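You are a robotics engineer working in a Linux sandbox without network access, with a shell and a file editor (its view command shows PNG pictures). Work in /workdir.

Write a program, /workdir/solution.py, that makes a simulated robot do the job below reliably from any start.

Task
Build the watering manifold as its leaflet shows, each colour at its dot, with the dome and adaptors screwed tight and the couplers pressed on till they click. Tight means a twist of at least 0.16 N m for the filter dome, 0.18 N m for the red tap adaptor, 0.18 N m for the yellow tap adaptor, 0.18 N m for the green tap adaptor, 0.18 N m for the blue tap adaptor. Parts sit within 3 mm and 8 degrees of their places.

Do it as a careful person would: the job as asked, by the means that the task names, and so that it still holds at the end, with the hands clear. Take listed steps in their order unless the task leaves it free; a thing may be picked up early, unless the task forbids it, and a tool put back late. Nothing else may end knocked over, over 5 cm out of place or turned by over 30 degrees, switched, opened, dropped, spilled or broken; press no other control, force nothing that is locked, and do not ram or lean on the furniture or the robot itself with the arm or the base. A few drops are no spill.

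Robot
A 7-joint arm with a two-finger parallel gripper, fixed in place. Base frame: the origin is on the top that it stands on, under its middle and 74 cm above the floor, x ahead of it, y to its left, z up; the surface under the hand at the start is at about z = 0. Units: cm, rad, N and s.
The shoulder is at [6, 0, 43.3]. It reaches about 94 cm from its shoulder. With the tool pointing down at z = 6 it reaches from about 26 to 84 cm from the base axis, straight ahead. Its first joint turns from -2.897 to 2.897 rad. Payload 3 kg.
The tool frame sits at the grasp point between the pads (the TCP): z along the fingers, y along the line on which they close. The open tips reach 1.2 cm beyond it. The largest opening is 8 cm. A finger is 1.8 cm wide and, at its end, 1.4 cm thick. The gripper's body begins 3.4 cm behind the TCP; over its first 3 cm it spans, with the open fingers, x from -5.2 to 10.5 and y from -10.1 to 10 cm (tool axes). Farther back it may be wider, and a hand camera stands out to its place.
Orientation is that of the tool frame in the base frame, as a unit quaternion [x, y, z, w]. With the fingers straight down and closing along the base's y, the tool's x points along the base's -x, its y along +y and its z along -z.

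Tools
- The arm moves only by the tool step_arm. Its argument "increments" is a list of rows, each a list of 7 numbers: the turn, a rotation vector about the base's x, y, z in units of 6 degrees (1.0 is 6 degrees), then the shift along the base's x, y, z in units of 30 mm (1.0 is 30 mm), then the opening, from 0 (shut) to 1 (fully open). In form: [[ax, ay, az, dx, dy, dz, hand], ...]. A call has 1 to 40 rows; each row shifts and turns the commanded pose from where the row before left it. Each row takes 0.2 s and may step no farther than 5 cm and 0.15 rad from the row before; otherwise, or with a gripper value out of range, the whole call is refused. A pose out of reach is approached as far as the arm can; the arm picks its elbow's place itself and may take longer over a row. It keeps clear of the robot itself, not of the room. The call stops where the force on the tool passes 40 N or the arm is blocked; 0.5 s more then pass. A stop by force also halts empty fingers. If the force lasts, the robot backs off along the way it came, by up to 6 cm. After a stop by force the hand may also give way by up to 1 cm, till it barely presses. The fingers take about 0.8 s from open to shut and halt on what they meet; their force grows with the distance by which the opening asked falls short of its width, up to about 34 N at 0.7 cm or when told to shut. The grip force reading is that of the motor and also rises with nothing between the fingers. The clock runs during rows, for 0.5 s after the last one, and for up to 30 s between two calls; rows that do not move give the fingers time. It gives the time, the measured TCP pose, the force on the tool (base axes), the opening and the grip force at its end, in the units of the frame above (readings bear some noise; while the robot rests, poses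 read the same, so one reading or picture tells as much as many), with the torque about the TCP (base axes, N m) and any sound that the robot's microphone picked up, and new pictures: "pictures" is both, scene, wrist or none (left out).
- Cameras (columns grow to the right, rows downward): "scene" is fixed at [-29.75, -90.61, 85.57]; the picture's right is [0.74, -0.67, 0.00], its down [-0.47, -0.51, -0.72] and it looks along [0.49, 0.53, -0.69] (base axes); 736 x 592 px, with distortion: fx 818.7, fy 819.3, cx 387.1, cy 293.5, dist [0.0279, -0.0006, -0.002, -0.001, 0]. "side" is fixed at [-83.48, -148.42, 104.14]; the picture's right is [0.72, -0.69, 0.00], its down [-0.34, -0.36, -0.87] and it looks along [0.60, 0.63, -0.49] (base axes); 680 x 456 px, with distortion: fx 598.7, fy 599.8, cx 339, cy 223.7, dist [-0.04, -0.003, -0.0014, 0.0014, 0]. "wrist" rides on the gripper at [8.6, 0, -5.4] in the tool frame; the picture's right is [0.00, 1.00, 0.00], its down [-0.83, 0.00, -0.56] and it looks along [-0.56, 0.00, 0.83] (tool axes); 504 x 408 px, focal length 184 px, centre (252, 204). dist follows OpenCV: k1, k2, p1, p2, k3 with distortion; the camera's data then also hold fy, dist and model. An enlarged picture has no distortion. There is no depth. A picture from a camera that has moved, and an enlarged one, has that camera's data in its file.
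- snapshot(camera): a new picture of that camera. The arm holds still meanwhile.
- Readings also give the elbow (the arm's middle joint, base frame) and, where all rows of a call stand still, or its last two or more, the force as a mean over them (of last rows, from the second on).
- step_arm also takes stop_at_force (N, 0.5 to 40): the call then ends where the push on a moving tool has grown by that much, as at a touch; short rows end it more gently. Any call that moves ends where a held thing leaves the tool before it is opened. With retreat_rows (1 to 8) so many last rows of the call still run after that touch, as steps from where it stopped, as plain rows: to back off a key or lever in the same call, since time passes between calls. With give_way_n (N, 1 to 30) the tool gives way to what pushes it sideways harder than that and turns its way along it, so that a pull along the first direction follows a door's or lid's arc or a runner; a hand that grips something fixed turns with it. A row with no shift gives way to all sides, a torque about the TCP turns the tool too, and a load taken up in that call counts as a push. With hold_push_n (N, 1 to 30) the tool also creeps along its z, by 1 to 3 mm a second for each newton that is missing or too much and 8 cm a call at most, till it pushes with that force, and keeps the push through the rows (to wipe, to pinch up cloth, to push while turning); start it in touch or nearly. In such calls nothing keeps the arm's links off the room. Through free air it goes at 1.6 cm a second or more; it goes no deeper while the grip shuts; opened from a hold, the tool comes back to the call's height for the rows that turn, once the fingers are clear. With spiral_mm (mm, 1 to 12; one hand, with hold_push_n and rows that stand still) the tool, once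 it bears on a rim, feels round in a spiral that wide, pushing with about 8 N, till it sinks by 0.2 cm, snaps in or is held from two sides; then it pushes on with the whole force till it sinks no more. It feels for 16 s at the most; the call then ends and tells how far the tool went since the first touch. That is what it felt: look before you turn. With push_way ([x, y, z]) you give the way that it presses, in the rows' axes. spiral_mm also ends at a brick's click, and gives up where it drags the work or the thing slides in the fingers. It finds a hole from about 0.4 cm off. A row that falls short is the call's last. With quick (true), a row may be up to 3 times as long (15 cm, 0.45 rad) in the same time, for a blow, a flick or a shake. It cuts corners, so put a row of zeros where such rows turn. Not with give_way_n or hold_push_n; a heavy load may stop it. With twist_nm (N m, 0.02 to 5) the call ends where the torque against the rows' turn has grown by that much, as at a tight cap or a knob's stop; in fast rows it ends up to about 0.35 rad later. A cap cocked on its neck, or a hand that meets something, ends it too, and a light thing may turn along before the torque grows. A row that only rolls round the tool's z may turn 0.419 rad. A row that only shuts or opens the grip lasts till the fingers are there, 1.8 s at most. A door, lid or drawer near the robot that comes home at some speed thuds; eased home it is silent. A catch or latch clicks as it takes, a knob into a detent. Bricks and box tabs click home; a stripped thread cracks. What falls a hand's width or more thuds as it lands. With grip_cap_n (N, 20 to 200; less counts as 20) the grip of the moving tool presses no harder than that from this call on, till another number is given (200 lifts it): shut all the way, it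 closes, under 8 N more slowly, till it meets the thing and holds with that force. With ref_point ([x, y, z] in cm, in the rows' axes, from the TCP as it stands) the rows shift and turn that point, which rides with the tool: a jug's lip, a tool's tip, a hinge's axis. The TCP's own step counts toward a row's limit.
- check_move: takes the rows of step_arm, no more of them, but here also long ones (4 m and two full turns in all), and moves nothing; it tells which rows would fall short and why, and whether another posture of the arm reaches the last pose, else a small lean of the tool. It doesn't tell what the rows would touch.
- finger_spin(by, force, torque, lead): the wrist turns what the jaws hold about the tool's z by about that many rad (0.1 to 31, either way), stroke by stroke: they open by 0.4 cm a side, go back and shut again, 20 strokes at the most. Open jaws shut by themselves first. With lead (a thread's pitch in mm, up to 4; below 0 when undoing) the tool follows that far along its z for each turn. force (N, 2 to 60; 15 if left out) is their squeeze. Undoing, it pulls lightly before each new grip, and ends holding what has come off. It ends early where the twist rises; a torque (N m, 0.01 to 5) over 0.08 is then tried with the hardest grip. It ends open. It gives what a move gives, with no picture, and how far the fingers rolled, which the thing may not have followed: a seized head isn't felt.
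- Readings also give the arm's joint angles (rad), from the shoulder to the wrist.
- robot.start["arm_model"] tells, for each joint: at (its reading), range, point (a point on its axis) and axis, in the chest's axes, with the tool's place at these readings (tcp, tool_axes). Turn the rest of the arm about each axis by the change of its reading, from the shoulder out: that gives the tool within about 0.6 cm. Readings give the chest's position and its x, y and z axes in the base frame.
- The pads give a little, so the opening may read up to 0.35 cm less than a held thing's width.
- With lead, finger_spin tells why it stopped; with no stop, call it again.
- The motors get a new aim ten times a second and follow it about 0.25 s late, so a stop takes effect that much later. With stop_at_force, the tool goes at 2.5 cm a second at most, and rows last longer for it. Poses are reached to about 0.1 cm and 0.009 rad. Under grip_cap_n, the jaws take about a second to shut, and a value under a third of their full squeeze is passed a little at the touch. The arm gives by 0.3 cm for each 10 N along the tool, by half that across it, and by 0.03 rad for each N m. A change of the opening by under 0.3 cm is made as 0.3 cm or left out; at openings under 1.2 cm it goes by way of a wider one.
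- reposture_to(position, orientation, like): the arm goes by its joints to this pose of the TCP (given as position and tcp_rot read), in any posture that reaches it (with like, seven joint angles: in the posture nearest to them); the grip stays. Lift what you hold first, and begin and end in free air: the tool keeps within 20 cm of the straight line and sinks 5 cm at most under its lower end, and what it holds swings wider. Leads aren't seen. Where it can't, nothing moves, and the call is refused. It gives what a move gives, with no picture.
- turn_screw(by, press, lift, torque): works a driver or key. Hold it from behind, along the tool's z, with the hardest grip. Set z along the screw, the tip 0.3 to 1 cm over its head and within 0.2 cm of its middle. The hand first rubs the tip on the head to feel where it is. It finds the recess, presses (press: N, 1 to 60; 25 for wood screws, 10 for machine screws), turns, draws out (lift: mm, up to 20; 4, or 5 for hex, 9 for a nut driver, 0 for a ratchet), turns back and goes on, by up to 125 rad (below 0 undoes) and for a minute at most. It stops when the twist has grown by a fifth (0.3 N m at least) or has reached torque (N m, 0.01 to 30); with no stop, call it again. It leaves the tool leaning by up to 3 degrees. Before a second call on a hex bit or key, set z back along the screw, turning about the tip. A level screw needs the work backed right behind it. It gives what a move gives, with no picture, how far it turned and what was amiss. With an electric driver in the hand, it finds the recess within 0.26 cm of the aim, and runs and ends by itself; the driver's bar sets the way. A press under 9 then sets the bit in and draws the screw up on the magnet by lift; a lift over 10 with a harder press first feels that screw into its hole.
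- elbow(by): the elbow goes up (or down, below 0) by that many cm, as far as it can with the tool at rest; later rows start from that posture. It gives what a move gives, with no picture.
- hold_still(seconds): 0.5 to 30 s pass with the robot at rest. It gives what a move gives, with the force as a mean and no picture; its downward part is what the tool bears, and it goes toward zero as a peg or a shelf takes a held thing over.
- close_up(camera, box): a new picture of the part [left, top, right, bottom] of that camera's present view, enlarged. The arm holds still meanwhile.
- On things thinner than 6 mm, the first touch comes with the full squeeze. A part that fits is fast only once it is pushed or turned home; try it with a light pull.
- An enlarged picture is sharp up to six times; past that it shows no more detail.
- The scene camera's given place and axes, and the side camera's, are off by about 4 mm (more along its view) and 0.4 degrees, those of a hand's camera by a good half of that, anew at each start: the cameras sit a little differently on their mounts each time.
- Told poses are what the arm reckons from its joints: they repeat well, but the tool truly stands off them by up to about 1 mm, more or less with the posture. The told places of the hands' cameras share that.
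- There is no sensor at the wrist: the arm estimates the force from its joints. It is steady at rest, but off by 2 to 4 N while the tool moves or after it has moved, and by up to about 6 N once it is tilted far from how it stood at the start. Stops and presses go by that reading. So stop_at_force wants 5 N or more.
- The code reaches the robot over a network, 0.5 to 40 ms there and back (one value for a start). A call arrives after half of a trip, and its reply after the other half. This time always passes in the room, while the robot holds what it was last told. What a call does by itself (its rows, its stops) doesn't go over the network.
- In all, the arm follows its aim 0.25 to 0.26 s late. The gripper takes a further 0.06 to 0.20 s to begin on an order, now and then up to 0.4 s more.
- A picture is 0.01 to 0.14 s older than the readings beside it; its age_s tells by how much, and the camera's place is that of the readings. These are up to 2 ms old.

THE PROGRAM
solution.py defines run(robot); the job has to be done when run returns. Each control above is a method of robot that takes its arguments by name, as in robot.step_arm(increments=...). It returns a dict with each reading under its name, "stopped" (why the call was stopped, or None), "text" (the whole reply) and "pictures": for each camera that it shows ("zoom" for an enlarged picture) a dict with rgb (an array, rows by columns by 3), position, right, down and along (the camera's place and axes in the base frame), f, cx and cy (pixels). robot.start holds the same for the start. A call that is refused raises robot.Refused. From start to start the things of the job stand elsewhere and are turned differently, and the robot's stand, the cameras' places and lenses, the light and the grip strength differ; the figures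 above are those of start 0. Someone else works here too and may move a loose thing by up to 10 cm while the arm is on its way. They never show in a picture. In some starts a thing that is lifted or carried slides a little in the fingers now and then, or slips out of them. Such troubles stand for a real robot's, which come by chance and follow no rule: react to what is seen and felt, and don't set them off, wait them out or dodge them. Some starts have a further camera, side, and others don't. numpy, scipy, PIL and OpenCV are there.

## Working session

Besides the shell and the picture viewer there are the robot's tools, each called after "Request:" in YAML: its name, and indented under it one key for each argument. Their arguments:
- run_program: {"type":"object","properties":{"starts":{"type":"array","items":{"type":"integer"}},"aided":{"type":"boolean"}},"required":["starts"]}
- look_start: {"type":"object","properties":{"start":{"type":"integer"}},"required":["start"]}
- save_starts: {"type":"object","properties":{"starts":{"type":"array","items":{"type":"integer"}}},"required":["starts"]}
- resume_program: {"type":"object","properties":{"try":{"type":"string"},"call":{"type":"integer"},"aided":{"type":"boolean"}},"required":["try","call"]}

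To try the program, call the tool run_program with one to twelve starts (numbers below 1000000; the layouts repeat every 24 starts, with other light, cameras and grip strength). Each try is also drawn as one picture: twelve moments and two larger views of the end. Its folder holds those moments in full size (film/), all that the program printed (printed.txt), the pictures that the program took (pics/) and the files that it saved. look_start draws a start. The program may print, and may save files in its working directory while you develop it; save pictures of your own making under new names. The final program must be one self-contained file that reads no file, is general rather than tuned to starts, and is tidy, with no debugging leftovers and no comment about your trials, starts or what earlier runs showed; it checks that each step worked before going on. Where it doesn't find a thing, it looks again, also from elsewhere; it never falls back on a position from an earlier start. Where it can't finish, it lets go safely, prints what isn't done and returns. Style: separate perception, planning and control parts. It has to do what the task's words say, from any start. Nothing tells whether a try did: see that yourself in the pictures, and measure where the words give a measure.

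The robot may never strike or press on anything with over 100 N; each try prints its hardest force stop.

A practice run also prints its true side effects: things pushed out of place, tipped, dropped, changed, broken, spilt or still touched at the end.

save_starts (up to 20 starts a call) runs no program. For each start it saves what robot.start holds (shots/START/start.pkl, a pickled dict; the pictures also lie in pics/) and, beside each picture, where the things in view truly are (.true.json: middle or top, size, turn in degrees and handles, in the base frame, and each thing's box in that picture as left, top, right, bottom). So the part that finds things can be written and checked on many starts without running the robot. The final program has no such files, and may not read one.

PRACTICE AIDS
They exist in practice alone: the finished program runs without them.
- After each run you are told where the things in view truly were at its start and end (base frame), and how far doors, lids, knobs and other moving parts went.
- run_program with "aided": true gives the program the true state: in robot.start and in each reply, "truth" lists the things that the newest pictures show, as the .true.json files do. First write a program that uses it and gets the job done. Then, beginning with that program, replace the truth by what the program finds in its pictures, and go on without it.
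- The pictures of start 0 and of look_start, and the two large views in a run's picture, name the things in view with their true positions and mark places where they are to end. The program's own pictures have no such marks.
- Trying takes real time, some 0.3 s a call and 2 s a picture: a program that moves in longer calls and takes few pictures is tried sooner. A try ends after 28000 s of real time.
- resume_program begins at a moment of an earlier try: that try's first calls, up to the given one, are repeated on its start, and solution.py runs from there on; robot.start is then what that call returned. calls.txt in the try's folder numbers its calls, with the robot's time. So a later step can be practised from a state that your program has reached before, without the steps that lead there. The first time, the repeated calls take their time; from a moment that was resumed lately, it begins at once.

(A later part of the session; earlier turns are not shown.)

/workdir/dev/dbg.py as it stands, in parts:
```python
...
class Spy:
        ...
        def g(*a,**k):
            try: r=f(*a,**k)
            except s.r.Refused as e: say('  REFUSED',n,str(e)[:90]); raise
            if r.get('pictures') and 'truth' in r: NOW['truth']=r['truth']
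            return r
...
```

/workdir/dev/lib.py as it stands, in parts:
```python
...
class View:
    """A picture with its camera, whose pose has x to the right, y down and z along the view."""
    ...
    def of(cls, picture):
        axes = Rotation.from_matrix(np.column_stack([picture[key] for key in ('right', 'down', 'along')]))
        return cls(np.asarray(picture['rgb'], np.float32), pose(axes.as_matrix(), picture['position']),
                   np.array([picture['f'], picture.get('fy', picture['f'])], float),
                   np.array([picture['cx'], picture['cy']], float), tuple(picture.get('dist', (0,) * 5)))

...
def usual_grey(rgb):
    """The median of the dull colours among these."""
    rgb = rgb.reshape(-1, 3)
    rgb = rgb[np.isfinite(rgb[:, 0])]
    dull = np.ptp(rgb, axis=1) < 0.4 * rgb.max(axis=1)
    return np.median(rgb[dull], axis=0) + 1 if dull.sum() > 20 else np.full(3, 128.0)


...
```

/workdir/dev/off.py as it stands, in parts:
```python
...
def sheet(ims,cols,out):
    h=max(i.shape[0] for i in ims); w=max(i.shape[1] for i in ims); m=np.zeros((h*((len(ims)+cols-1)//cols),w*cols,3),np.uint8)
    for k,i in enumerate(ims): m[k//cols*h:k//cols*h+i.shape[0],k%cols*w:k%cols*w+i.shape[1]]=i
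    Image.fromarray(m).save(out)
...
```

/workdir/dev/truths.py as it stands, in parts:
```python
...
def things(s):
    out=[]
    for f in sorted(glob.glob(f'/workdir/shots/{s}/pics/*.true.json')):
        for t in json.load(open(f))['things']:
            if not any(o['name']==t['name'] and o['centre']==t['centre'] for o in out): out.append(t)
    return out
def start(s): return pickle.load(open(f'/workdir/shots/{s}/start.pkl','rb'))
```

```bash
cd /workdir/dev && cat src/50_driver.py src/51_hand.py src/55_scout.py
```

```text
# ======================================================================================
# Control
# ======================================================================================

ROW_TIME = 0.2
ROW_SHIFT = 3.0
ROW_TURN = np.radians(6)
STILL = np.zeros(6)


def line_rows(start, goal, speed):
    """Rows that lead straight from one pose to another."""
    shift, turn = goal[:3, 3] - start[:3, 3], turn_between(start, goal)
    count = min(int(max(np.linalg.norm(shift) / (speed * ROW_TIME), np.linalg.norm(turn) / 0.1)) + 1, 40)
    return [np.r_[turn / ROW_TURN, shift / ROW_SHIFT] / count] * count


def roll_rows(tool, angle):
    """Rows that only roll the tool round its own z."""
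    count = int(abs(angle) / 0.27) + 1
    return [np.r_[tool[:3, 2] * angle / ROW_TURN, 0, 0, 0] / count] * count


class Driver:
    """Moves the arm and the fingers, and keeps the newest readings."""

    def __init__(self, robot):
        self.robot = robot
        self.sounds = ''
        self.note(robot.start)
        self.opening = self.width

    def note(self, reply, aim=None):
        """Take in a reply; `aim` is the commanded pose, from which the next rows count."""
        self.reply = reply
        self.sounds += str(reply.get('heard') or '')
        self.tool = pose(Rotation.from_quat(reply['tcp_rot']).as_matrix(), reply['position'])
        self.joints = np.array(reply['joint angles'], float)
        self.force = np.array(reply.get('mean force', reply['force']), float)
        self.twist = float(reply['wrist_torque'][2])
        self.width = float(reply['width'])
        self.aim = aim if aim is not None and not reply['stopped'] else self.tool
        return reply['stopped']

    def step(self, rows, aim, openings=None, **options):
        """Run rows, at the present opening or at one for each; returns why they were stopped, or None."""
        openings = openings or [self.opening] * len(rows)
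        self.opening = openings[-1]
        increments = np.column_stack([rows, np.clip(np.array(openings) / FULL_OPENING, 0, 1)])
        try:
            return self.note(self.robot.step_arm(increments=increments.tolist(), **options), aim)
        except self.robot.Refused as refusal:
            raise Trouble(f'a move was refused: {refusal}') from None

    def rest(self, rows=1):
        self.step([STILL] * rows, self.aim)

    def set_opening(self, opening, **options):
        self.step([STILL], self.aim, [opening], **options)

    def move(self, goal, speed=10.0, **options):
        shift = goal[:3, 3] - self.aim[:3, 3]
        stopped = self.step(line_rows(self.aim, goal, speed), goal, **options)
        if stopped and "on the row's line" in self.reply['text']:
            self.aim = shifted(goal, unit(shift) * ((self.tool[:3, 3] - goal[:3, 3]) @ unit(shift)))
        return stopped

    def roll(self, angle, **options):
        return self.step(roll_rows(self.aim, angle), self.aim @ pose(spin(Z, angle)), **options)

    def follow(self, way, longest_leg=1.6):
        """Go through postures, in legs short enough to stay close to the checked way."""
        for goal in way:
            legs = int(np.abs(goal - self.joints).max() / longest_leg) + 1
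            for joints in np.linspace(self.joints, goal, legs + 1)[1:]:
                self.go_by_joints(joints)

    def go_by_joints(self, joints):
        tool = tool_pose(joints)
        try:
            stopped = self.note(self.robot.reposture_to(
                position=tool[:3, 3].tolist(), like=joints.tolist(),
                orientation=Rotation.from_matrix(tool[:3, :3]).as_quat().tolist()), tool)
        except self.robot.Refused:
            leg = np.abs(joints - self.joints).max()
            if leg > 0.2:
                return self.follow([joints], 0.6 * leg)
            stopped = self.move(tool)
        if stopped:
            raise Trouble(f'the arm was stopped on its way: {stopped}')


class Hand(Driver):
    """What the robot does by feel."""

    TOUCH = 6.0         # N
    GIVE = 0.03         # cm a newton along the tool; half of that across it
    PITCH = 0.2         # of the threads
    STROKES_HOME = 12   # that it takes to run a part down its thread

    def __init__(self, robot):
        super().__init__(robot)
        self.held = None    # the part in the fingers, in the tool's frame

    def travel(self, planner, joints):
        load = self.held and carry(self.held.pose, self.held.shape.hull)
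        try:
            self.follow(planner.way(self.joints, joints, round(self.width, 1), load), 0.5 if self.held else 1.6)
            self.rest()
        finally:
            self.check_hold()

    def go(self, goal, speed=10.0):
        """A straight move on which nothing should be met."""
        stopped = self.move(goal, speed)
        self.check_hold()
        if stopped:
            raise Trouble(f'the hand was stopped: {stopped}')

    def rise(self, height):
        self.go(shifted(self.aim, max(height - self.aim[2, 3], 0) * Z))

    def check_hold(self):
        if self.held and self.width < 0.4:
            self.held = None
            raise Trouble('the part slipped out of the fingers')

    def touch(self, goal, expected=0.0):
        """Move gently till something is met, within `expected` of the goal if all is well. Returns the way left."""
        left = np.inf
        while self.move(goal, 2.5, stop_at_force=self.TOUCH):
            self.check_hold()
            before, left = left, np.linalg.norm(goal[:3, 3] - self.tool[:3, 3])
            if left < expected or before - left < 0.25:
                return left
        self.check_hold()
        return 0.0

    def shut_on(self, shape):
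        self.set_opening(0.0, grip_cap_n=shape.squeeze)

    def let_go(self, opening):
        self.held = None
        self.set_opening(opening)

    def regrip(self, tool, shape):
        """Open, move and roll to a pose nearby, and take hold of the part there."""
        self.held = None
        angle = turn_between(self.aim, tool) @ tool[:3, 2]
        rows = [STILL] + line_rows(self.aim, tool @ pose(spin(Z, -angle)), 4.0) + roll_rows(tool, angle) + [STILL] * 2
        stopped = self.step(rows, tool, [release_for(shape)] * (len(rows) - 1) + [0.0], grip_cap_n=shape.squeeze)
        if stopped or not shape.fits_grip(self.width):
            raise Trouble('the fingers do not find the part on its seat')

    def feel_for_bore(self):
        self.step([STILL] * 3, None, hold_push_n=8.0, spiral_mm=4.0)
        self.check_hold()

    def press(self, until):
        """Push down in steps, yielding sideways, till `until` holds or the push is as hard as the arm allows."""
        self.rest(2)
        idle, push, start = self.force, 0.0, self.aim
        while not until(push) and push < 33 and start[2, 3] - self.aim[2, 3] < 3:
            sideways = (self.force - idle) * (1, 1, 0) * self.GIVE / 3
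            if self.move(shifted(self.aim, sideways - min(0.2, (36 - push) * self.GIVE) * Z)):
                break
            push = self.force[2] - idle[2]
        self.move(self.tool)

    def shove(self):
        """A push that ends at the arm's own force limit."""
        self.move(shifted(self.aim, -2.5 * Z), 2.0)
        self.move(self.tool)

    def resists_pull(self):
        self.rest(2)
        start, idle = self.aim, self.force
        self.move(shifted(start, 14 * self.GIVE * Z))
        self.rest(2)
        pull = idle[2] - self.force[2]
        self.move(start)
        return pull > 7

    def screw(self, home, seat):
        """Run a part down its thread and on till the fingers slip on it; whether the twist then shows it tight.

        `home` is the tool's pose at the start of a stroke once the part is home."""
        idle, twists = [], []
        for count in range(self.STROKES_HOME + 10):
            left = max(self.STROKES_HOME - count - 1, 0) * STROKE * self.PITCH / (2 * np.pi)
            self.regrip(shifted(home, left * Z), seat.shape)
            if count < self.STROKES_HOME:
                self.roll(STROKE, twist_nm=0.5)
                idle.append(self.twist)
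                continue
            for _ in range(6):
                self.roll(STROKE / 6)
                twists.append(self.twist - np.median(idle))
                if len(twists) >= 5 and np.mean(twists[-5:]) > 0.9 * seat.twist and max(twists[-5:]) > 1.4 * seat.twist:
                    return True
        return False


# ======================================================================================
# The job
# ======================================================================================

SURE = 0.42         # the least match at which a fit is believed
SURVEY = ((-28, -8), (-28, -30), (0, -30), (28, -30), (28, -8))


def first_sight(robot, eyes, hand, kinematics):
    """A rough world, from the start's pictures or else from a look all round."""
    views = [View.of(picture) for picture in robot.start['pictures'].values()]
    for roll in (None, *np.linspace(kinematics.low[6] + 0.3, kinematics.high[6] - 0.3, 5)):
        if roll is not None:
            hand.follow([np.r_[hand.joints[:6], roll]])
            hand.rest()
            views = eyes.fixed() + [eyes.wide()]
        manifold = find_manifold(views)
        if manifold is not None:
            return World(manifold, find_bench(views, manifold))
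    raise Trouble('the manifold is nowhere to be seen')


class Scout:
    """Takes the camera round and keeps the world up to date."""

    def __init__(self, eyes, hand, planner):
        self.eyes, self.hand, self.planner, self.world = eyes, hand, planner, planner.world
        self.grey = None

    def go_look(self, target, distance, **options):
        """Bring the camera over a place; whether that could be done."""
        joints = self.planner.look(target, distance, self.hand.joints, **options)
        if joints is not None:
            self.hand.travel(self.planner, joints)
        return joints is not None

    def learn_manifold(self):
        """Read the dots from several sides: that gives the seats and the error in the camera's told pose."""
        world = self.world
        for distance in (24, 28, 32):
            views, sightings, colours = [], [], np.zeros((len(DOTS), len(COLOURS)))
            for side in (-2.9, -1.57, -0.25, 1.57):
                middle = carry(world.manifold, DOTS.mean(axis=0))
                if not self.go_look(middle, distance, side=yaw_of(world.manifold) + side, outline=0.3 * Z + ring(1, 0, 4)):
                    continue
                views.append(self.eyes.wide())
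                seen = find_manifold(views[-1:])
                world.manifold = world.manifold if seen is None else seen
                close = self.eyes.close(self.hand.tool, carry(world.manifold, DOTS.mean(axis=0)), 12.5)
                for number, colour, pixel in find_dots(close, world.manifold, 0.8):
                    sightings.append((close, number, pixel))
                    colours[number, COLOURS.index(colour)] += 1
            if len(sightings) < 9 or len(set(colours.argmax(axis=1))) < len(DOTS) or not colours.any(axis=1).all():
                continue
            manifold, error, misfit = fit_manifold(world.manifold, sightings, with_mount=True)
            if misfit < 0.1:
                world.manifold, self.eyes.error = manifold, error
                views = [replace(view, camera=view.camera @ error) for view in views]
                world.bench = find_bench(views + self.eyes.fixed(), manifold)
                world.seats = seats_in_order([COLOURS[best] for best in colours.argmax(axis=1)])
                beside = carry(manifold, [(x, y, 0) for x in range(-20, 21) for y in (-9, -7.5, 7.5, 9)])
                self.grey = usual_grey(np.array([view.colours(beside) for view in views]))
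                return
        raise Trouble('the dots on the manifold cannot be read')

    def check_manifold(self, shape):
        """Fit the manifold to the dots under the hand; returns how far it has moved."""
        world, view = self.world, self.eyes.wide()
        before = world.manifold
        for attempt in range(2):
            numbers = self.planner.dots_in_view(self.hand.tool, shape)
            sightings = [(view, number, pixel) for number, colour, pixel in find_dots(view, world.manifold, 0.5)
                         if number in numbers and colour == world.seats[-len(DOTS):][number].colour]
            if len(sightings) >= 2:
                manifold, _, misfit = fit_manifold(world.manifold, sightings)
                if misfit < 0.1:
                    world.manifold = manifold
                    return np.linalg.norm(carry(manifold, DOTS) - carry(before, DOTS), axis=1).max()
            seen = find_manifold([view] + (self.eyes.fixed() if attempt else []))
            world.manifold = before if seen is None else seen
        moved = np.linalg.norm(carry(world.manifold, DOTS) - carry(before, DOTS), axis=1).max()
        if moved < 1.5:
            world.manifold = before
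        return np.inf

    def examine(self, place, shapes, colour):
        """Look closely at a place, and note the part that is there, if any."""
        world, hand = self.world, self.hand
        others = [part for part in world.loose if np.linalg.norm((part.middle - place)[:2]) > 2.2]
        solids = replace(world, loose=others).solids() + BODY + hand_solids(hand.tool, hand.width)
        part = identify(self.eyes.close(hand.tool, place, 6.5), place, shapes, colour, solids, world.level_at(place))
        if part.match < SURE:
            return None
        world.loose = [other for other in world.loose if np.linalg.norm(other.middle - part.middle) > 1.5 and (
            part.shape is INSERT or other.shape is not part.shape or other.colour != part.colour)] + [part]
        return part

    def recheck(self, part):
        """A known part as it is seen now; it is forgotten if it is gone."""
        self.world.loose = [other for other in self.world.loose if other is not part]
        return self.examine(part.middle, (part.shape,), part.colour)

    def take_stock(self, near=None):
        """Note the parts in view that are not known yet, and look again at the known ones near a place."""
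        world = self.world
        overview = Overview(self.eyes.wide(), world)
        block, whole = overview.block() or (None, False)
        if block and (whole or not world.block):
            world.block = block
        for part in list(world.loose) if near is not None else ():
            if np.linalg.norm((part.middle - near)[:2]) < 13 and overview.sees(carry(part.pose, part.shape.hull)).all():
                self.recheck(part)
        for spot in overview.spots():
            shapes = [shape for shape in spot.shapes if any(
                seat.shape is shape and seat.colour == spot.colour and not seat.filled for seat in world.seats)]
            if shapes and not any(overview.explains(part, spot) for part in world.loose):
                self.examine(spot.place, shapes, spot.colour)

    def survey(self):
        for x, y in SURVEY:
            if self.go_look(carry(self.world.bench, (x, y, 0)), 36):
                self.take_stock()

    def look_round(self, place, side=None):
        if self.go_look(np.array([*place[:2], 1.5]), 30, side=side):
            self.take_stock(near=place)

    def find(self, seat, near):
        """The parts that fit a seat. If none is known, the bench is searched outwards from a place."""
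        world = self.world
        places = level_grid(world.bench, (-42, -48), (43, 9), 14, 0.0).reshape(-1, 3)
        places = places[np.min([solid.distance(places + 8 * Z) for solid in STAND + [world.leaflet()]], axis=0) > 2]
        places = [near] * 3 + sorted(places, key=lambda place: np.linalg.norm(place - near))
        for count, place in enumerate(places):
            if world.parts_for(seat):
                break
            self.look_round(place, side=2.2 * count)
        return world.parts_for(seat)

    def in_hand(self):
        """The held part, in the tool's frame, as it is seen to sit between the pads."""
        hand, held = self.hand, self.hand.held
        view = self.eyes.close(hand.tool, carry(hand.tool, held.middle), held.shape.length / 2 + 1.8)
        seen = fit_in_hand(view, hand.tool, held, hand.width, self.grey)
        if seen.match < 0.6:
            return held
        turned = angle_between(seen.axis, held.axis) > 0.04
        return replace(held, pose=shifted(seen.pose if turned else shifted(held.pose, seen.middle - held.middle),
                                          -seen.middle[1] * Y))

    def height_over_seat(self, seat):
        """How far above its home the part on a seat is seen to be."""
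        hand, part = self.hand, self.world.on_seat(seat)
        view = self.eyes.close(hand.tool, part.middle, part.shape.length / 2 + 2.5)
        seen = fit_on_seat(view, part, self.world.solids(without=seat) + hand_solids(hand.tool, hand.width), self.grey)
        if seen.match < 0.25:
            seat.filled = False
            raise Trouble('the part is not on its seat')
        return seen.middle[2] - part.middle[2]
```

```bash
cd /workdir/dev && cat src/58_job.py; cat logs.py ev.py evh.py sub.py lib.sh; ls; ls ..
```

```text
class Builder:
    """Fills the seats step by step, and starts a part afresh whenever something goes wrong."""

    TROUBLES = 8        # that a seat may give before it is given up
    MOVES = 6           # of a part before it is on its seat

    def __init__(self, hand, planner, scout):
        self.hand, self.planner, self.scout, self.world = hand, planner, scout, planner.world
        self.last_seen = self.world.manifold[:3, 3]

    def build(self):
        for _, step in groupby(self.world.seats, key=lambda seat: seat.shape):
            waiting = [(seat, 0) for seat in step if not seat.done]
            while waiting:
                seat, troubles = waiting.pop(0)
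                self.planner.whim = 0.7 * troubles
                try:
                    self.fill(seat)
                except Trouble as trouble:
                    if troubles == self.TROUBLES:
                        raise Trouble(f'{seat}: {trouble}') from None
                    self.recover()
                    waiting.insert(0 if troubles % 3 < 2 else len(waiting), (seat, troubles + 1))

    def fill(self, seat):
        hand = self.hand
        if not seat.filled:
            self.fetch(seat)
        visit = self.approach(seat)
        home = pose(visit.tool[:3, :3] @ DOWN, self.world.on_seat(seat).pose[:3, 3])
        grip = home @ pose(DOWN, seat.shape.hold * Z)
        hand.sounds = ''
        if seat.filled:
            self.reach_for(seat, grip, visit.hover[2, 3])
        else:
            hand.held = self.scout.in_hand()
            self.lower(seat, home @ inverse(hand.held.pose), visit.hover[2, 3])
        fast = self.fasten(seat, grip)
        hand.let_go(release_for(seat.shape))
        hand.rise(visit.hover[2, 3] + 1)
        if self.scout.height_over_seat(seat) > 0.35 or not fast:
            raise Trouble('the part is not home')
        seat.done = True

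    def fetch(self, seat):
        """Get a part for this seat into the fingers, upright and held from above."""
        for _ in range(self.MOVES):
            move = self.next_move(seat)
            if self.pick(move):
                if not move.place:
                    return
                self.set_down(move.place, move.opening)
        raise Trouble('the part cannot be stood up')

    def next_move(self, seat):
        """The next move of a part for this seat, or else of a neighbour that is in its way."""
        parts = self.scout.find(seat, self.last_seen)
        if not parts:
            raise Trouble('the part is nowhere to be seen')
        parts.sort(key=lambda part: np.linalg.norm(part.middle - self.world.on_seat(seat).middle))
        moves = (self.planner.move_for(part, self.hand.joints) for part in parts)
        place = parts[0].middle
        neighbours = sorted(self.world.loose, key=lambda part: np.linalg.norm(part.middle - place))[1:4]
        clearing = (self.planner.move_aside(part, self.hand.joints, away_from=place) for part in neighbours
                    if np.linalg.norm(part.middle - place) < 16)
        move = next(filter(None, chain(moves, clearing)), None)
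        self.last_seen = move.part.middle if move else place
        if move is None:
            raise Trouble('the part cannot be grasped')
        return move

    def pick(self, move):
        """Take up a part; False if it turns out not to lie as planned."""
        hand, planned = self.hand, move.part
        hand.let_go(move.opening)
        hand.travel(self.planner, move.pick.joints)
        part = self.scout.recheck(planned)
        if not part or np.linalg.norm(part.middle - planned.middle) > 0.6 or angle_between(part.axis, planned.axis) > 0.2:
            return False
        turn = np.arcsin(np.cross(planned.axis, part.axis)[2] / max(np.sin(part.tilt) ** 2, 0.5))
        tool = pose(spin(Z, turn), part.middle) @ shifted(move.pick.tool, -planned.middle)
        lift = move.pick.hover[:3, 3] - move.pick.tool[:3, 3]
        hand.go(shifted(tool, 0.85 * lift))
        if hand.touch(tool, expected=0.3) > 0.3:
            hand.go(shifted(tool, lift))
            raise Trouble('the hand met something on its way down')
        hand.shut_on(part.shape)
        if hand.width < 0.4 or not (move.place or part.shape.fits_grip(hand.width)):
            hand.let_go(move.opening)
            hand.go(shifted(tool, lift))
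            raise Trouble('the fingers did not get hold of the part')
        self.world.loose.remove(part)
        held = inverse(hand.tool) @ part.pose
        hand.held = replace(part, pose=shifted(held, -carry(held, part.shape.middle)[1] * Y))
        hand.go(shifted(tool, lift), speed=6.0)
        return True

    def set_down(self, visit, opening):
        hand = self.hand
        hand.travel(self.planner, visit.joints)
        lift = visit.hover[:3, 3] - visit.tool[:3, 3]
        hand.go(shifted(visit.tool, 0.6 * lift))
        if hand.touch(shifted(visit.tool, -0.8 * Z), expected=1.3) > 2.3:
            hand.go(visit.hover)
            raise Trouble('the part met something on its way down')
        hand.check_hold()
        part = replace(hand.held, pose=hand.tool @ hand.held.pose)
        tilt = min(np.radians(part.shape.rests), key=lambda rest: abs(rest - part.tilt))
        self.world.loose.append(replace(part, pose=part.shape.resting(part.middle, tilt, np.arctan2(*part.axis[1::-1]))))
        hand.let_go(opening)
        hand.go(shifted(hand.aim, lift))

    def approach(self, seat):
        """Go over a seat, and follow the manifold if it has been moved."""
        for _ in range(4):
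            visit = self.planner.seat_visit(seat, self.hand.joints)
            self.hand.travel(self.planner, visit.joints)
            if self.scout.check_manifold(seat.shape) < 1.0:
                return visit
        raise Trouble('the dots cannot be made out')

    def reach_for(self, seat, grip, hover):
        """Take hold again of a part that is on its seat."""
        hand = self.hand
        hand.let_go(open_for(seat.shape))
        tool = shifted(grip, max(self.scout.height_over_seat(seat), 0) * Z)
        hand.go(shifted(tool, (hover - tool[2, 3]) * Z))
        if hand.touch(tool, expected=0.3) > 0.3:
            raise Trouble('the hand met something on its way down')
        hand.regrip(tool, seat.shape)

    def lower(self, seat, tool, hover):
        """Bring the held part into its bore or onto its thread; `tool` is the pose in which it would be home."""
        hand = self.hand

        def height():
            return seat.home + hand.tool[2, 3] - tool[2, 3]

        hand.go(shifted(tool, (hover - tool[2, 3]) * Z))
        hand.go(shifted(tool, (seat.mouth + 1.0 - seat.home) * Z))
        hand.touch(shifted(tool, -0.5 * Z), expected=seat.entered - seat.home + 0.5)
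        if seat.entered < height() < seat.mouth + 0.5:
            hand.feel_for_bore()
        if height() > seat.entered:
            hand.rise(hover)
            raise Trouble('the part does not go in')
        seat.filled, hand.held = True, None

    def fasten(self, seat, grip):
        """Screw or press home the part on a seat; whether that was felt to work."""
        hand = self.hand
        if seat.fastening == 'screw':
            return hand.screw(grip, seat)
        if seat.fastening == 'press':
            hand.press(until=lambda push: push > 30)
            if hand.tool[2, 3] > grip[2, 3] - 0.1:
                hand.shove()
            return hand.tool[2, 3] < grip[2, 3] + 0.1
        if seat.fastening == 'click':
            hand.press(until=lambda push: 'snap' in hand.sounds)
            if 'snap' not in hand.sounds:
                hand.shove()
            return 'snap' in hand.sounds or hand.resists_pull()
        return True

    def put_away(self):
        """Set down whatever the hand holds, at a free place."""
        hand = self.hand
        if hand.held:
            part = replace(hand.held, pose=hand.tool @ hand.held.pose)
            tilt = min(np.radians(part.shape.rests), key=lambda rest: abs(rest - part.tilt))
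            grasps = Grasps(hand.tool[None], np.zeros(1), open_for(part.shape), tilt)
            place = self.planner.place_for(part, grasps, Visit(hand.tool, hand.tool, hand.joints, 0.0))
            if place:
                self.set_down(place, grasps.opening)

    def recover(self):
        """Get the hand free and clear, and see how things lie where it was."""
        hand = self.hand
        if hand.held is None and hand.opening == 0:
            self.last_seen = hand.tool[:3, 3]
        with suppress(Trouble):
            self.free_hand()
            self.scout.look_round(self.last_seen)

    def free_hand(self):
        hand = self.hand
        for _ in range(4):
            try:
                self.put_away()
            except Trouble:
                self.last_seen = hand.tool[:3, 3]
            self.planner.whim += 1.0 * bool(hand.held)
        if hand.held:
            self.last_seen = hand.tool[:3, 3]
            hand.touch(shifted(hand.aim, -hand.aim[2, 3] * Z))
        hand.let_go(max(hand.opening, min(hand.width + 1.0, FULL_OPENING)))
        hand.move(shifted(hand.tool, 4 * Z), stop_at_force=10.0)


def run(robot):
    hand, builder = Hand(robot), None
    eyes, kinematics = Eyes(robot, hand.tool), Kinematics(robot.start['arm_model'])
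    try:
        hand.rise(36)
        planner = Planner(kinematics, eyes, first_sight(robot, eyes, hand, kinematics))
        scout = Scout(eyes, hand, planner)
        scout.learn_manifold()
        scout.survey()
        builder = Builder(hand, planner, scout)
        builder.build()
        print('The manifold is built.')
    except Trouble as trouble:
        left = ', '.join(str(seat) for seat in builder.world.seats if not seat.done) if builder else 'everything'
        print(f'Stopped, because {trouble}. Not done: {left}.')
        if builder:
            with suppress(Trouble):
                builder.free_hand()
    with suppress(Trouble):
        hand.rise(26)
from off import *
SH={s.name:s for s in (SCREEN,DOME,INSERT,ADAPTOR,COUPLER)}
def part_of(d): return Part(SH[d['shape']],d['colour'],d['pose'],d['match'])
def solids_of(l): return [Solid(*s) for s in l['solids']]
def read(run):
    L=pickle.load(open(glob.glob(f'/workdir/runs/{run}*/log.pkl')[0] if '/' not in run else run,'rb'))
    for l in L:
        if isinstance(l.get('view'),dict): l['raw']=l.pop('view')
    return L
def view_of(l):
    v=dict(l['raw']); v['rgb']=cv2.imdecode(v['rgb'],1).astype(np.float32); return View(**v)
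def show(l,size=300,radius=None,part=None,lines=True):
    v=view_of(l); p=part or part_of(l['part'])
    if l['tag']=='hand' and part is None: p=replace(p,pose=l['tool']@p.pose)
    r=radius or p.shape.length*0.75
    if lines: return draw(v,p,size,r)
    return np.nan_to_num(v.patch(p.middle,r,size/2/r).rgb).clip(0,255).astype(np.uint8)
if __name__=='__main__':
    import sys
    L=read(sys.argv[1]); N=[int(a) for a in sys.argv[2:]]
    sheet([show(L[n],280,lines=k) for k in (False,True) for n in N],min(len(N),7),'m1.png')
# re-run identify on logged views and compare with the truth
from logs import *
import sys
def truth_for(l,p):
    T=[t for t in l['truth'] if any(s in t['name'] for s in l['shapes']) and (l['colour'] or '') in t['name']]
    v=l['raw']; eye=v['camera'][:3,3]; d=unit(l['target']-eye)
    def off(t):
        r=np.array(t['centre'])-eye; return np.linalg.norm(r-(r@d)*d)
    t=min(T,key=off,default=None)
    return t if t and off(t)<4.2 else None
def one(job):
    run,n,l=job
    t0=time.time(); p=identify(view_of(l),l['target'],[SH[s] for s in l['shapes']],l['colour'],solids_of(l),l['level']); dt=time.time()-t0
    t=truth_for(l,p); d=np.linalg.norm(l['raw']['camera'][:3,3]-l['target'])
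    if t is None: return ('false',p.shape.name,p.match,f'{run} #{n} nothing there: {p.colour} {p.shape.name} t{np.degrees(p.tilt):.0f} m{p.match:.2f} d{d:.0f}',dt)
    e=np.linalg.norm(p.middle-t['centre']); ok=p.shape.name in t['name'] and abs(np.degrees(p.tilt)-t['tilt'])<12 and e<0.45
    return ('good' if ok else 'wrong',t['name'].split()[-1],p.match,f"{run} #{n} {t['name']} tilt {t['tilt']:.0f}: got {p.shape.name} t{np.degrees(p.tilt):.0f} m{p.match:.2f} err {e:.2f} d{d:.0f}",dt)
if __name__=='__main__':
    from multiprocessing import Pool
    only=sys.argv[1]; jobs=[]
    for pat in sys.argv[2:]:
        for f in sorted(glob.glob(f'/workdir/runs/{pat}*/log.pkl')):
            jobs+=[(f.split('/')[3],n,l) for n,l in enumerate(read(f)) if l['tag']=='identify' and (only=='all' or only in ' '.join(l['shapes']))]
    with Pool(2) as P: R=P.map(one,jobs,4)
    for k in sorted({r[1] for r in R if r[0]=='good'}):
        m=np.array([r[2] for r in R if r[0]=='good' and r[1]==k]); print(k,len(m),np.percentile(m,[0,5,25,50,100]))
    for r in R:
        if r[0]=='wrong' or r[0]=='false' and r[2]>0.25 or r[0]=='good' and r[2]<0.45: print(r[0],r[3])
    print('false',sum(r[0]=='false' for r in R),'mean time %.2f'%np.mean([r[4] for r in R]))
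# re-run in-hand and on-seat fits on logged views
from logs import *
import sys
def near(l,p,m):
    T=[t for t in l['truth'] if p.shape.name in t['name'] and (p.colour or '') in t['name']]
    return min(T,key=lambda t:np.linalg.norm(t['centre']-m),default=None)
def one(job):
    run,n,l=job
    if l['tag']=='hand':
        h=part_of(l['held']); r=fit_in_hand(view_of(l),l['tool'],h,l['opening'],l['grey']); t=near(l,r,carry(l['tool'],r.middle))
        e=r.middle-carry(inverse(l['tool']),t['centre']) if t else np.full(3,np.nan); a=np.degrees(np.arctan2(r.axis[0],-r.axis[2]))
        return l['tag'],r.shape.name,r.match,e,f"{run} #{n} hand {r.shape.name} m{r.match:.2f} moved {r.middle-h.middle} err {e} pitch {a:.1f} true tilt {t and t['tilt']}",abs(abs(a)-(t['tilt'] if t else 0))
    p=part_of(l['nominal']); r=fit_on_seat(view_of(l),p,solids_of(l),l['grey']); t=near(l,r,r.middle)
    e=r.middle-t['centre'] if t else np.full(3,np.nan)
    return l['tag'],r.shape.name,r.match,e,f"{run} #{n} seat {r.shape.name} m{r.match:.2f} off {r.middle-p.middle} err {e}",0
if __name__=='__main__':
    from multiprocessing import Pool
    only=sys.argv[1]; jobs=[]
    for pat in sys.argv[2:]:
        for f in sorted(glob.glob(f'/workdir/runs/{pat}*/log.pkl')):
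            jobs+=[(f.split('/')[3],n,l) for n,l in enumerate(read(f)) if l['tag'] in('hand','seat') and (only=='all' or only==l['tag'] or only in l['part']['shape'])]
    with Pool(2) as P: R=P.map(one,jobs,2)
    for k in sorted({r[:2] for r in R}):
        S=[r for r in R if r[:2]==k]; e=np.array([r[3] for r in S]); print(*k,len(S),'match',np.percentile([r[2] for r in S],[0,10,50]),'err',np.nanmean(e,0),'sd',np.nanstd(e,0))
    for r in R:
        if r[2]<0.42 or not np.abs(r[3]).max()<0.25 or r[5]>3: print(r[4])
def sub(f,a,b,n=1):
    f='/workdir/dev/'+f
    s=open(f).read(); assert s.count(a)>=1,(f,a); open(f,'w').write(s.replace(a,b) if n==0 else s.replace(a,b,n))
#!/bin/bash
cd /workdir/dev; cat src/*.py > lib.py
base.py
c1.py
cal0.pkl
cal0.py
dbg.py
dims.py
e1.py
e10.py
e2.py
e3.py
e4.py
e5.py
e6.py
e7.py
e8.py
e9.py
ev.py
evh.py
last.sh
lib.py
lib.sh
lib0.py
logs.py
m1.png
m2.png
m3.png
mk.sh
montage.py
o1.txt
o2.txt
off.py
pic.py
src
stop2.py
sub.py
t10.py
t11.py
t12.py
t13.py
t2.py
t3.py
t5.py
t6.py
t7.py
t8.py
t9.py
t_kin.py
truths.py
xbase.py
dev
pics
runs
shots
solution.py
start0
```

Request:
save_starts:
  starts: [24,25,26,27,28,29,30,31,32,33,34,35,36,37,48,49,50,51,52,53]

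```text
shots/24: start.pkl, pics/000_scene.true.json, pics/000_wrist.true.json, pics/000_side.true.json
shots/25: start.pkl, pics/000_scene.true.json, pics/000_wrist.true.json, pics/000_side.true.json
shots/26: start.pkl, pics/000_scene.true.json, pics/000_wrist.true.json, pics/000_side.true.json
shots/27: start.pkl, pics/000_scene.true.json, pics/000_wrist.true.json, pics/000_side.true.json
shots/28: start.pkl, pics/000_scene.true.json, pics/000_wrist.true.json, pics/000_side.true.json
shots/29: start.pkl, pics/000_scene.true.json, pics/000_wrist.true.json, pics/000_side.true.json
shots/30: start.pkl, pics/000_scene.true.json, pics/000_wrist.true.json, pics/000_side.true.json
shots/31: start.pkl, pics/000_scene.true.json, pics/000_wrist.true.json, pics/000_side.true.json
shots/32: start.pkl, pics/000_scene.true.json, pics/000_wrist.true.json, pics/000_side.true.json
shots/33: start.pkl, pics/000_scene.true.json, pics/000_wrist.true.json, pics/000_side.true.json
shots/34: start.pkl, pics/000_scene.true.json, pics/000_wrist.true.json, pics/000_side.true.json
shots/35: start.pkl, pics/000_scene.true.json, pics/000_wrist.true.json, pics/000_side.true.json
shots/36: start.pkl, pics/000_scene.true.json, pics/000_wrist.true.json, pics/000_side.true.json
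shots/37: start.pkl, pics/000_scene.true.json, pics/000_wrist.true.json, pics/000_side.true.json
shots/48: start.pkl, pics/000_scene.true.json, pics/000_wrist.true.json, pics/000_side.true.json
shots/49: start.pkl, pics/000_scene.true.json, pics/000_wrist.true.json, pics/000_side.true.json
shots/50: start.pkl, pics/000_scene.true.json, pics/000_wrist.true.json, pics/000_side.true.json
shots/51: start.pkl, pics/000_scene.true.json, pics/000_wrist.true.json, pics/000_side.true.json
shots/52: start.pkl, pics/000_scene.true.json, pics/000_wrist.true.json, pics/000_side.true.json
shots/53: start.pkl, pics/000_scene.true.json, pics/000_wrist.true.json, pics/000_side.true.json
```

```bash
cd /workdir/dev && cat off.py truths.py; ls ../shots; ls ../runs; df -h /workdir | tail -1
```

```text
from lib import *
import pickle,glob,time
from PIL import Image
np.set_printoptions(precision=2,suppress=True,linewidth=200)
def load(path):
    D=pickle.load(open(path,'rb'))
    for l in D['log']: l['view']=View(l['rgb'].astype(np.float32),l['camera'],l['focal'],l['centre'],clear_rows=250 if l['tag'] in('cal','survey','last') else np.inf)
    return D
def calibrate(D,tag='calzoom'):
    V=[l['view'] for l in D['log'] if l['tag']==tag]
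    M=find_manifold(V[:1]); S=[(v,n,p) for v in V for n,c,p in find_dots(v,M,0.8)]
    M,E,err=fit_manifold(M,S,True); return M,E,err,len(S)
def draw(view,part,size=300,radius=4.5):
    p=view.patch(part.middle,radius,size/2/radius); im=np.ascontiguousarray(np.nan_to_num(p.rgb).clip(0,255).astype(np.uint8))
    pts,_,w=Sketch(part.shape,part.pose,p.eye).edges()
    for u in p.project(carry(part.pose,pts)):
        cv2.circle(im,tuple(np.round((u-.5)*16).astype(int)),12,(255,0,255),-1,cv2.LINE_AA,4)
    cv2.putText(im,'%s %d %.2f'%(part.shape.name[-7:],round(np.degrees(part.tilt)),part.match),(3,14),0,.5,(0,0,0),3);cv2.putText(im,'%s %d %.2f'%(part.shape.name[-7:],round(np.degrees(part.tilt)),part.match),(3,14),0,.5,(255,255,255))
    return im
def sheet(ims,cols,out):
    h=max(i.shape[0] for i in ims); w=max(i.shape[1] for i in ims); m=np.zeros((h*((len(ims)+cols-1)//cols),w*cols,3),np.uint8)
    for k,i in enumerate(ims): m[k//cols*h:k//cols*h+i.shape[0],k%cols*w:k%cols*w+i.shape[1]]=i
    Image.fromarray(m).save(out)
def kinds(name):
    c=name.split()[0]
    if c in COLOURS: return (ADAPTOR,COUPLER),c
    return (SCREEN,DOME,INSERT),None
import json,glob,pickle,numpy as np
def things(s):
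    out=[]
    for f in sorted(glob.glob(f'/workdir/shots/{s}/pics/*.true.json')):
        for t in json.load(open(f))['things']:
            if not any(o['name']==t['name'] and o['centre']==t['centre'] for o in out): out.append(t)
    return out
def start(s): return pickle.load(open(f'/workdir/shots/{s}/start.pkl','rb'))
0
1
10
11
12
13
2
24
25
26
27
28
29
3
30
31
32
33
34
35
36
37
4
48
49
5
50
51
52
53
6
7
8
9
002_start0
004_start0
005_start0
006_start0
007_start0
008_start0
009_start0
010_start0
011_start0
012_start0
013_start0
014_start0
015_start0
016_start0
017_start0
019_start0
019_start13
020_start0
021_start1
021_start2
021_start3
021_start4
021_start5
021_start6
/dev/vda        252G  2.2G   79G   3% /
```

```bash
cd /workdir/dev && ./lib.sh && cat > t14.py <<'E'
from off import *
from truths import *
import os
ims=[]
for s in sorted(int(d) for d in os.listdir('../shots')):
    S=start(s); v=View.of(S['pictures']['wrist']); g=usual_grey(v.rgb[:250])
    m=[t for t in things(s) if 'manifold' in t['name']]
    print(s,g.round(),'clipped %.2f'%(v.rgb[:250].max(axis=2)>=253).mean(), m and (np.round(m[0]['centre']),round(m[0]['yaw'])), 'side' in S['pictures'])
    ims.append(cv2.resize(v.rgb.astype(np.uint8),(210,170),interpolation=cv2.INTER_AREA))
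sheet(ims,7,'m1.png')
E
python3 t14.py
```

```text
0 [107. 103.  95.] clipped 0.00 (array([ 39., -32.,   4.]), -86) True
1 [126. 126. 122.] clipped 0.00 (array([36., 40.,  4.]), 1) True
2 [113. 131. 143.] clipped 0.00 (array([ 40., -36.,   4.]), -92) True
3 [114. 124. 131.] clipped 0.00 (array([40.,  3.,  4.]), -90) True
4 [149. 147. 143.] clipped 0.00 (array([46., -9.,  4.]), -141) True
5 [153. 156. 152.] clipped 0.00 (array([40., 37.,  4.]), -90) True
6 [121. 122. 115.] clipped 0.00 (array([ 39., -18.,   4.]), -134) True
7 [132. 138. 142.] clipped 0.00 (array([ 40., -35.,   4.]), -89) True
8 [129. 131. 134.] clipped 0.03 (array([33., 40.,  4.]), -1) True
9 [150. 150. 142.] clipped 0.00 (array([ 39., -30.,   4.]), -87) True
10 [164. 171. 173.] clipped 0.00 (array([55., -2.,  4.]), -138) True
11 [116. 120. 119.] clipped 0.00 (array([39., 15.,  4.]), -90) True
12 [133. 139. 139.] clipped 0.00 (array([ 36., -38.,   4.]), -178) True
13 [119. 126. 128.] clipped 0.00 (array([36., 40.,  4.]), 179) True
24 [167. 162. 153.] clipped 0.00 (array([ 39., -32.,   4.]), -86) True
25 [160. 177. 183.] clipped 0.00 (array([36., 40.,  4.]), 1) True
26 [121. 130. 138.] clipped 0.00 (array([ 40., -36.,   4.]), -92) True
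27 [139. 147. 145.] clipped 0.00 (array([40.,  3.,  4.]), -90) True
28 [140. 143. 145.] clipped 0.00 (array([46., -9.,  4.]), -141) True
29 [112. 110. 106.] clipped 0.00 (array([40., 37.,  4.]), -90) True
30 [128. 130. 132.] clipped 0.00 (array([ 39., -18.,   4.]), -134) True
31 [137. 142. 144.] clipped 0.00 (array([ 40., -35.,   4.]), -90) True
32 [117. 121. 114.] clipped 0.00 (array([33., 40.,  4.]), -1) True
33 [179. 184. 188.] clipped 0.01 (array([ 39., -30.,   4.]), -87) True
34 [145. 140. 130.] clipped 0.00 (array([55., -2.,  4.]), -138) True
35 [115. 122. 129.] clipped 0.00 (array([39., 15.,  4.]), -90) True
36 [114. 115. 118.] clipped 0.00 (array([ 36., -38.,   4.]), -178) True
37 [177. 179. 183.] clipped 0.00 (array([36., 40.,  4.]), 179) True
48 [131. 138. 142.] clipped 0.00 (array([ 39., -32.,   4.]), -86) True
49 [160. 170. 173.] clipped 0.00 (array([36., 40.,  4.]), 1) True
50 [ 96. 103. 106.] clipped 0.00 (array([ 40., -36.,   4.]), -92) True
51 [133. 135. 133.] clipped 0.00 (array([40.,  3.,  4.]), -90) True
52 [111. 108. 102.] clipped 0.00 (array([46., -9.,  4.]), -141) True
53 [144. 151. 151.] clipped 0.00 (array([40., 37.,  4.]), -90) True
```

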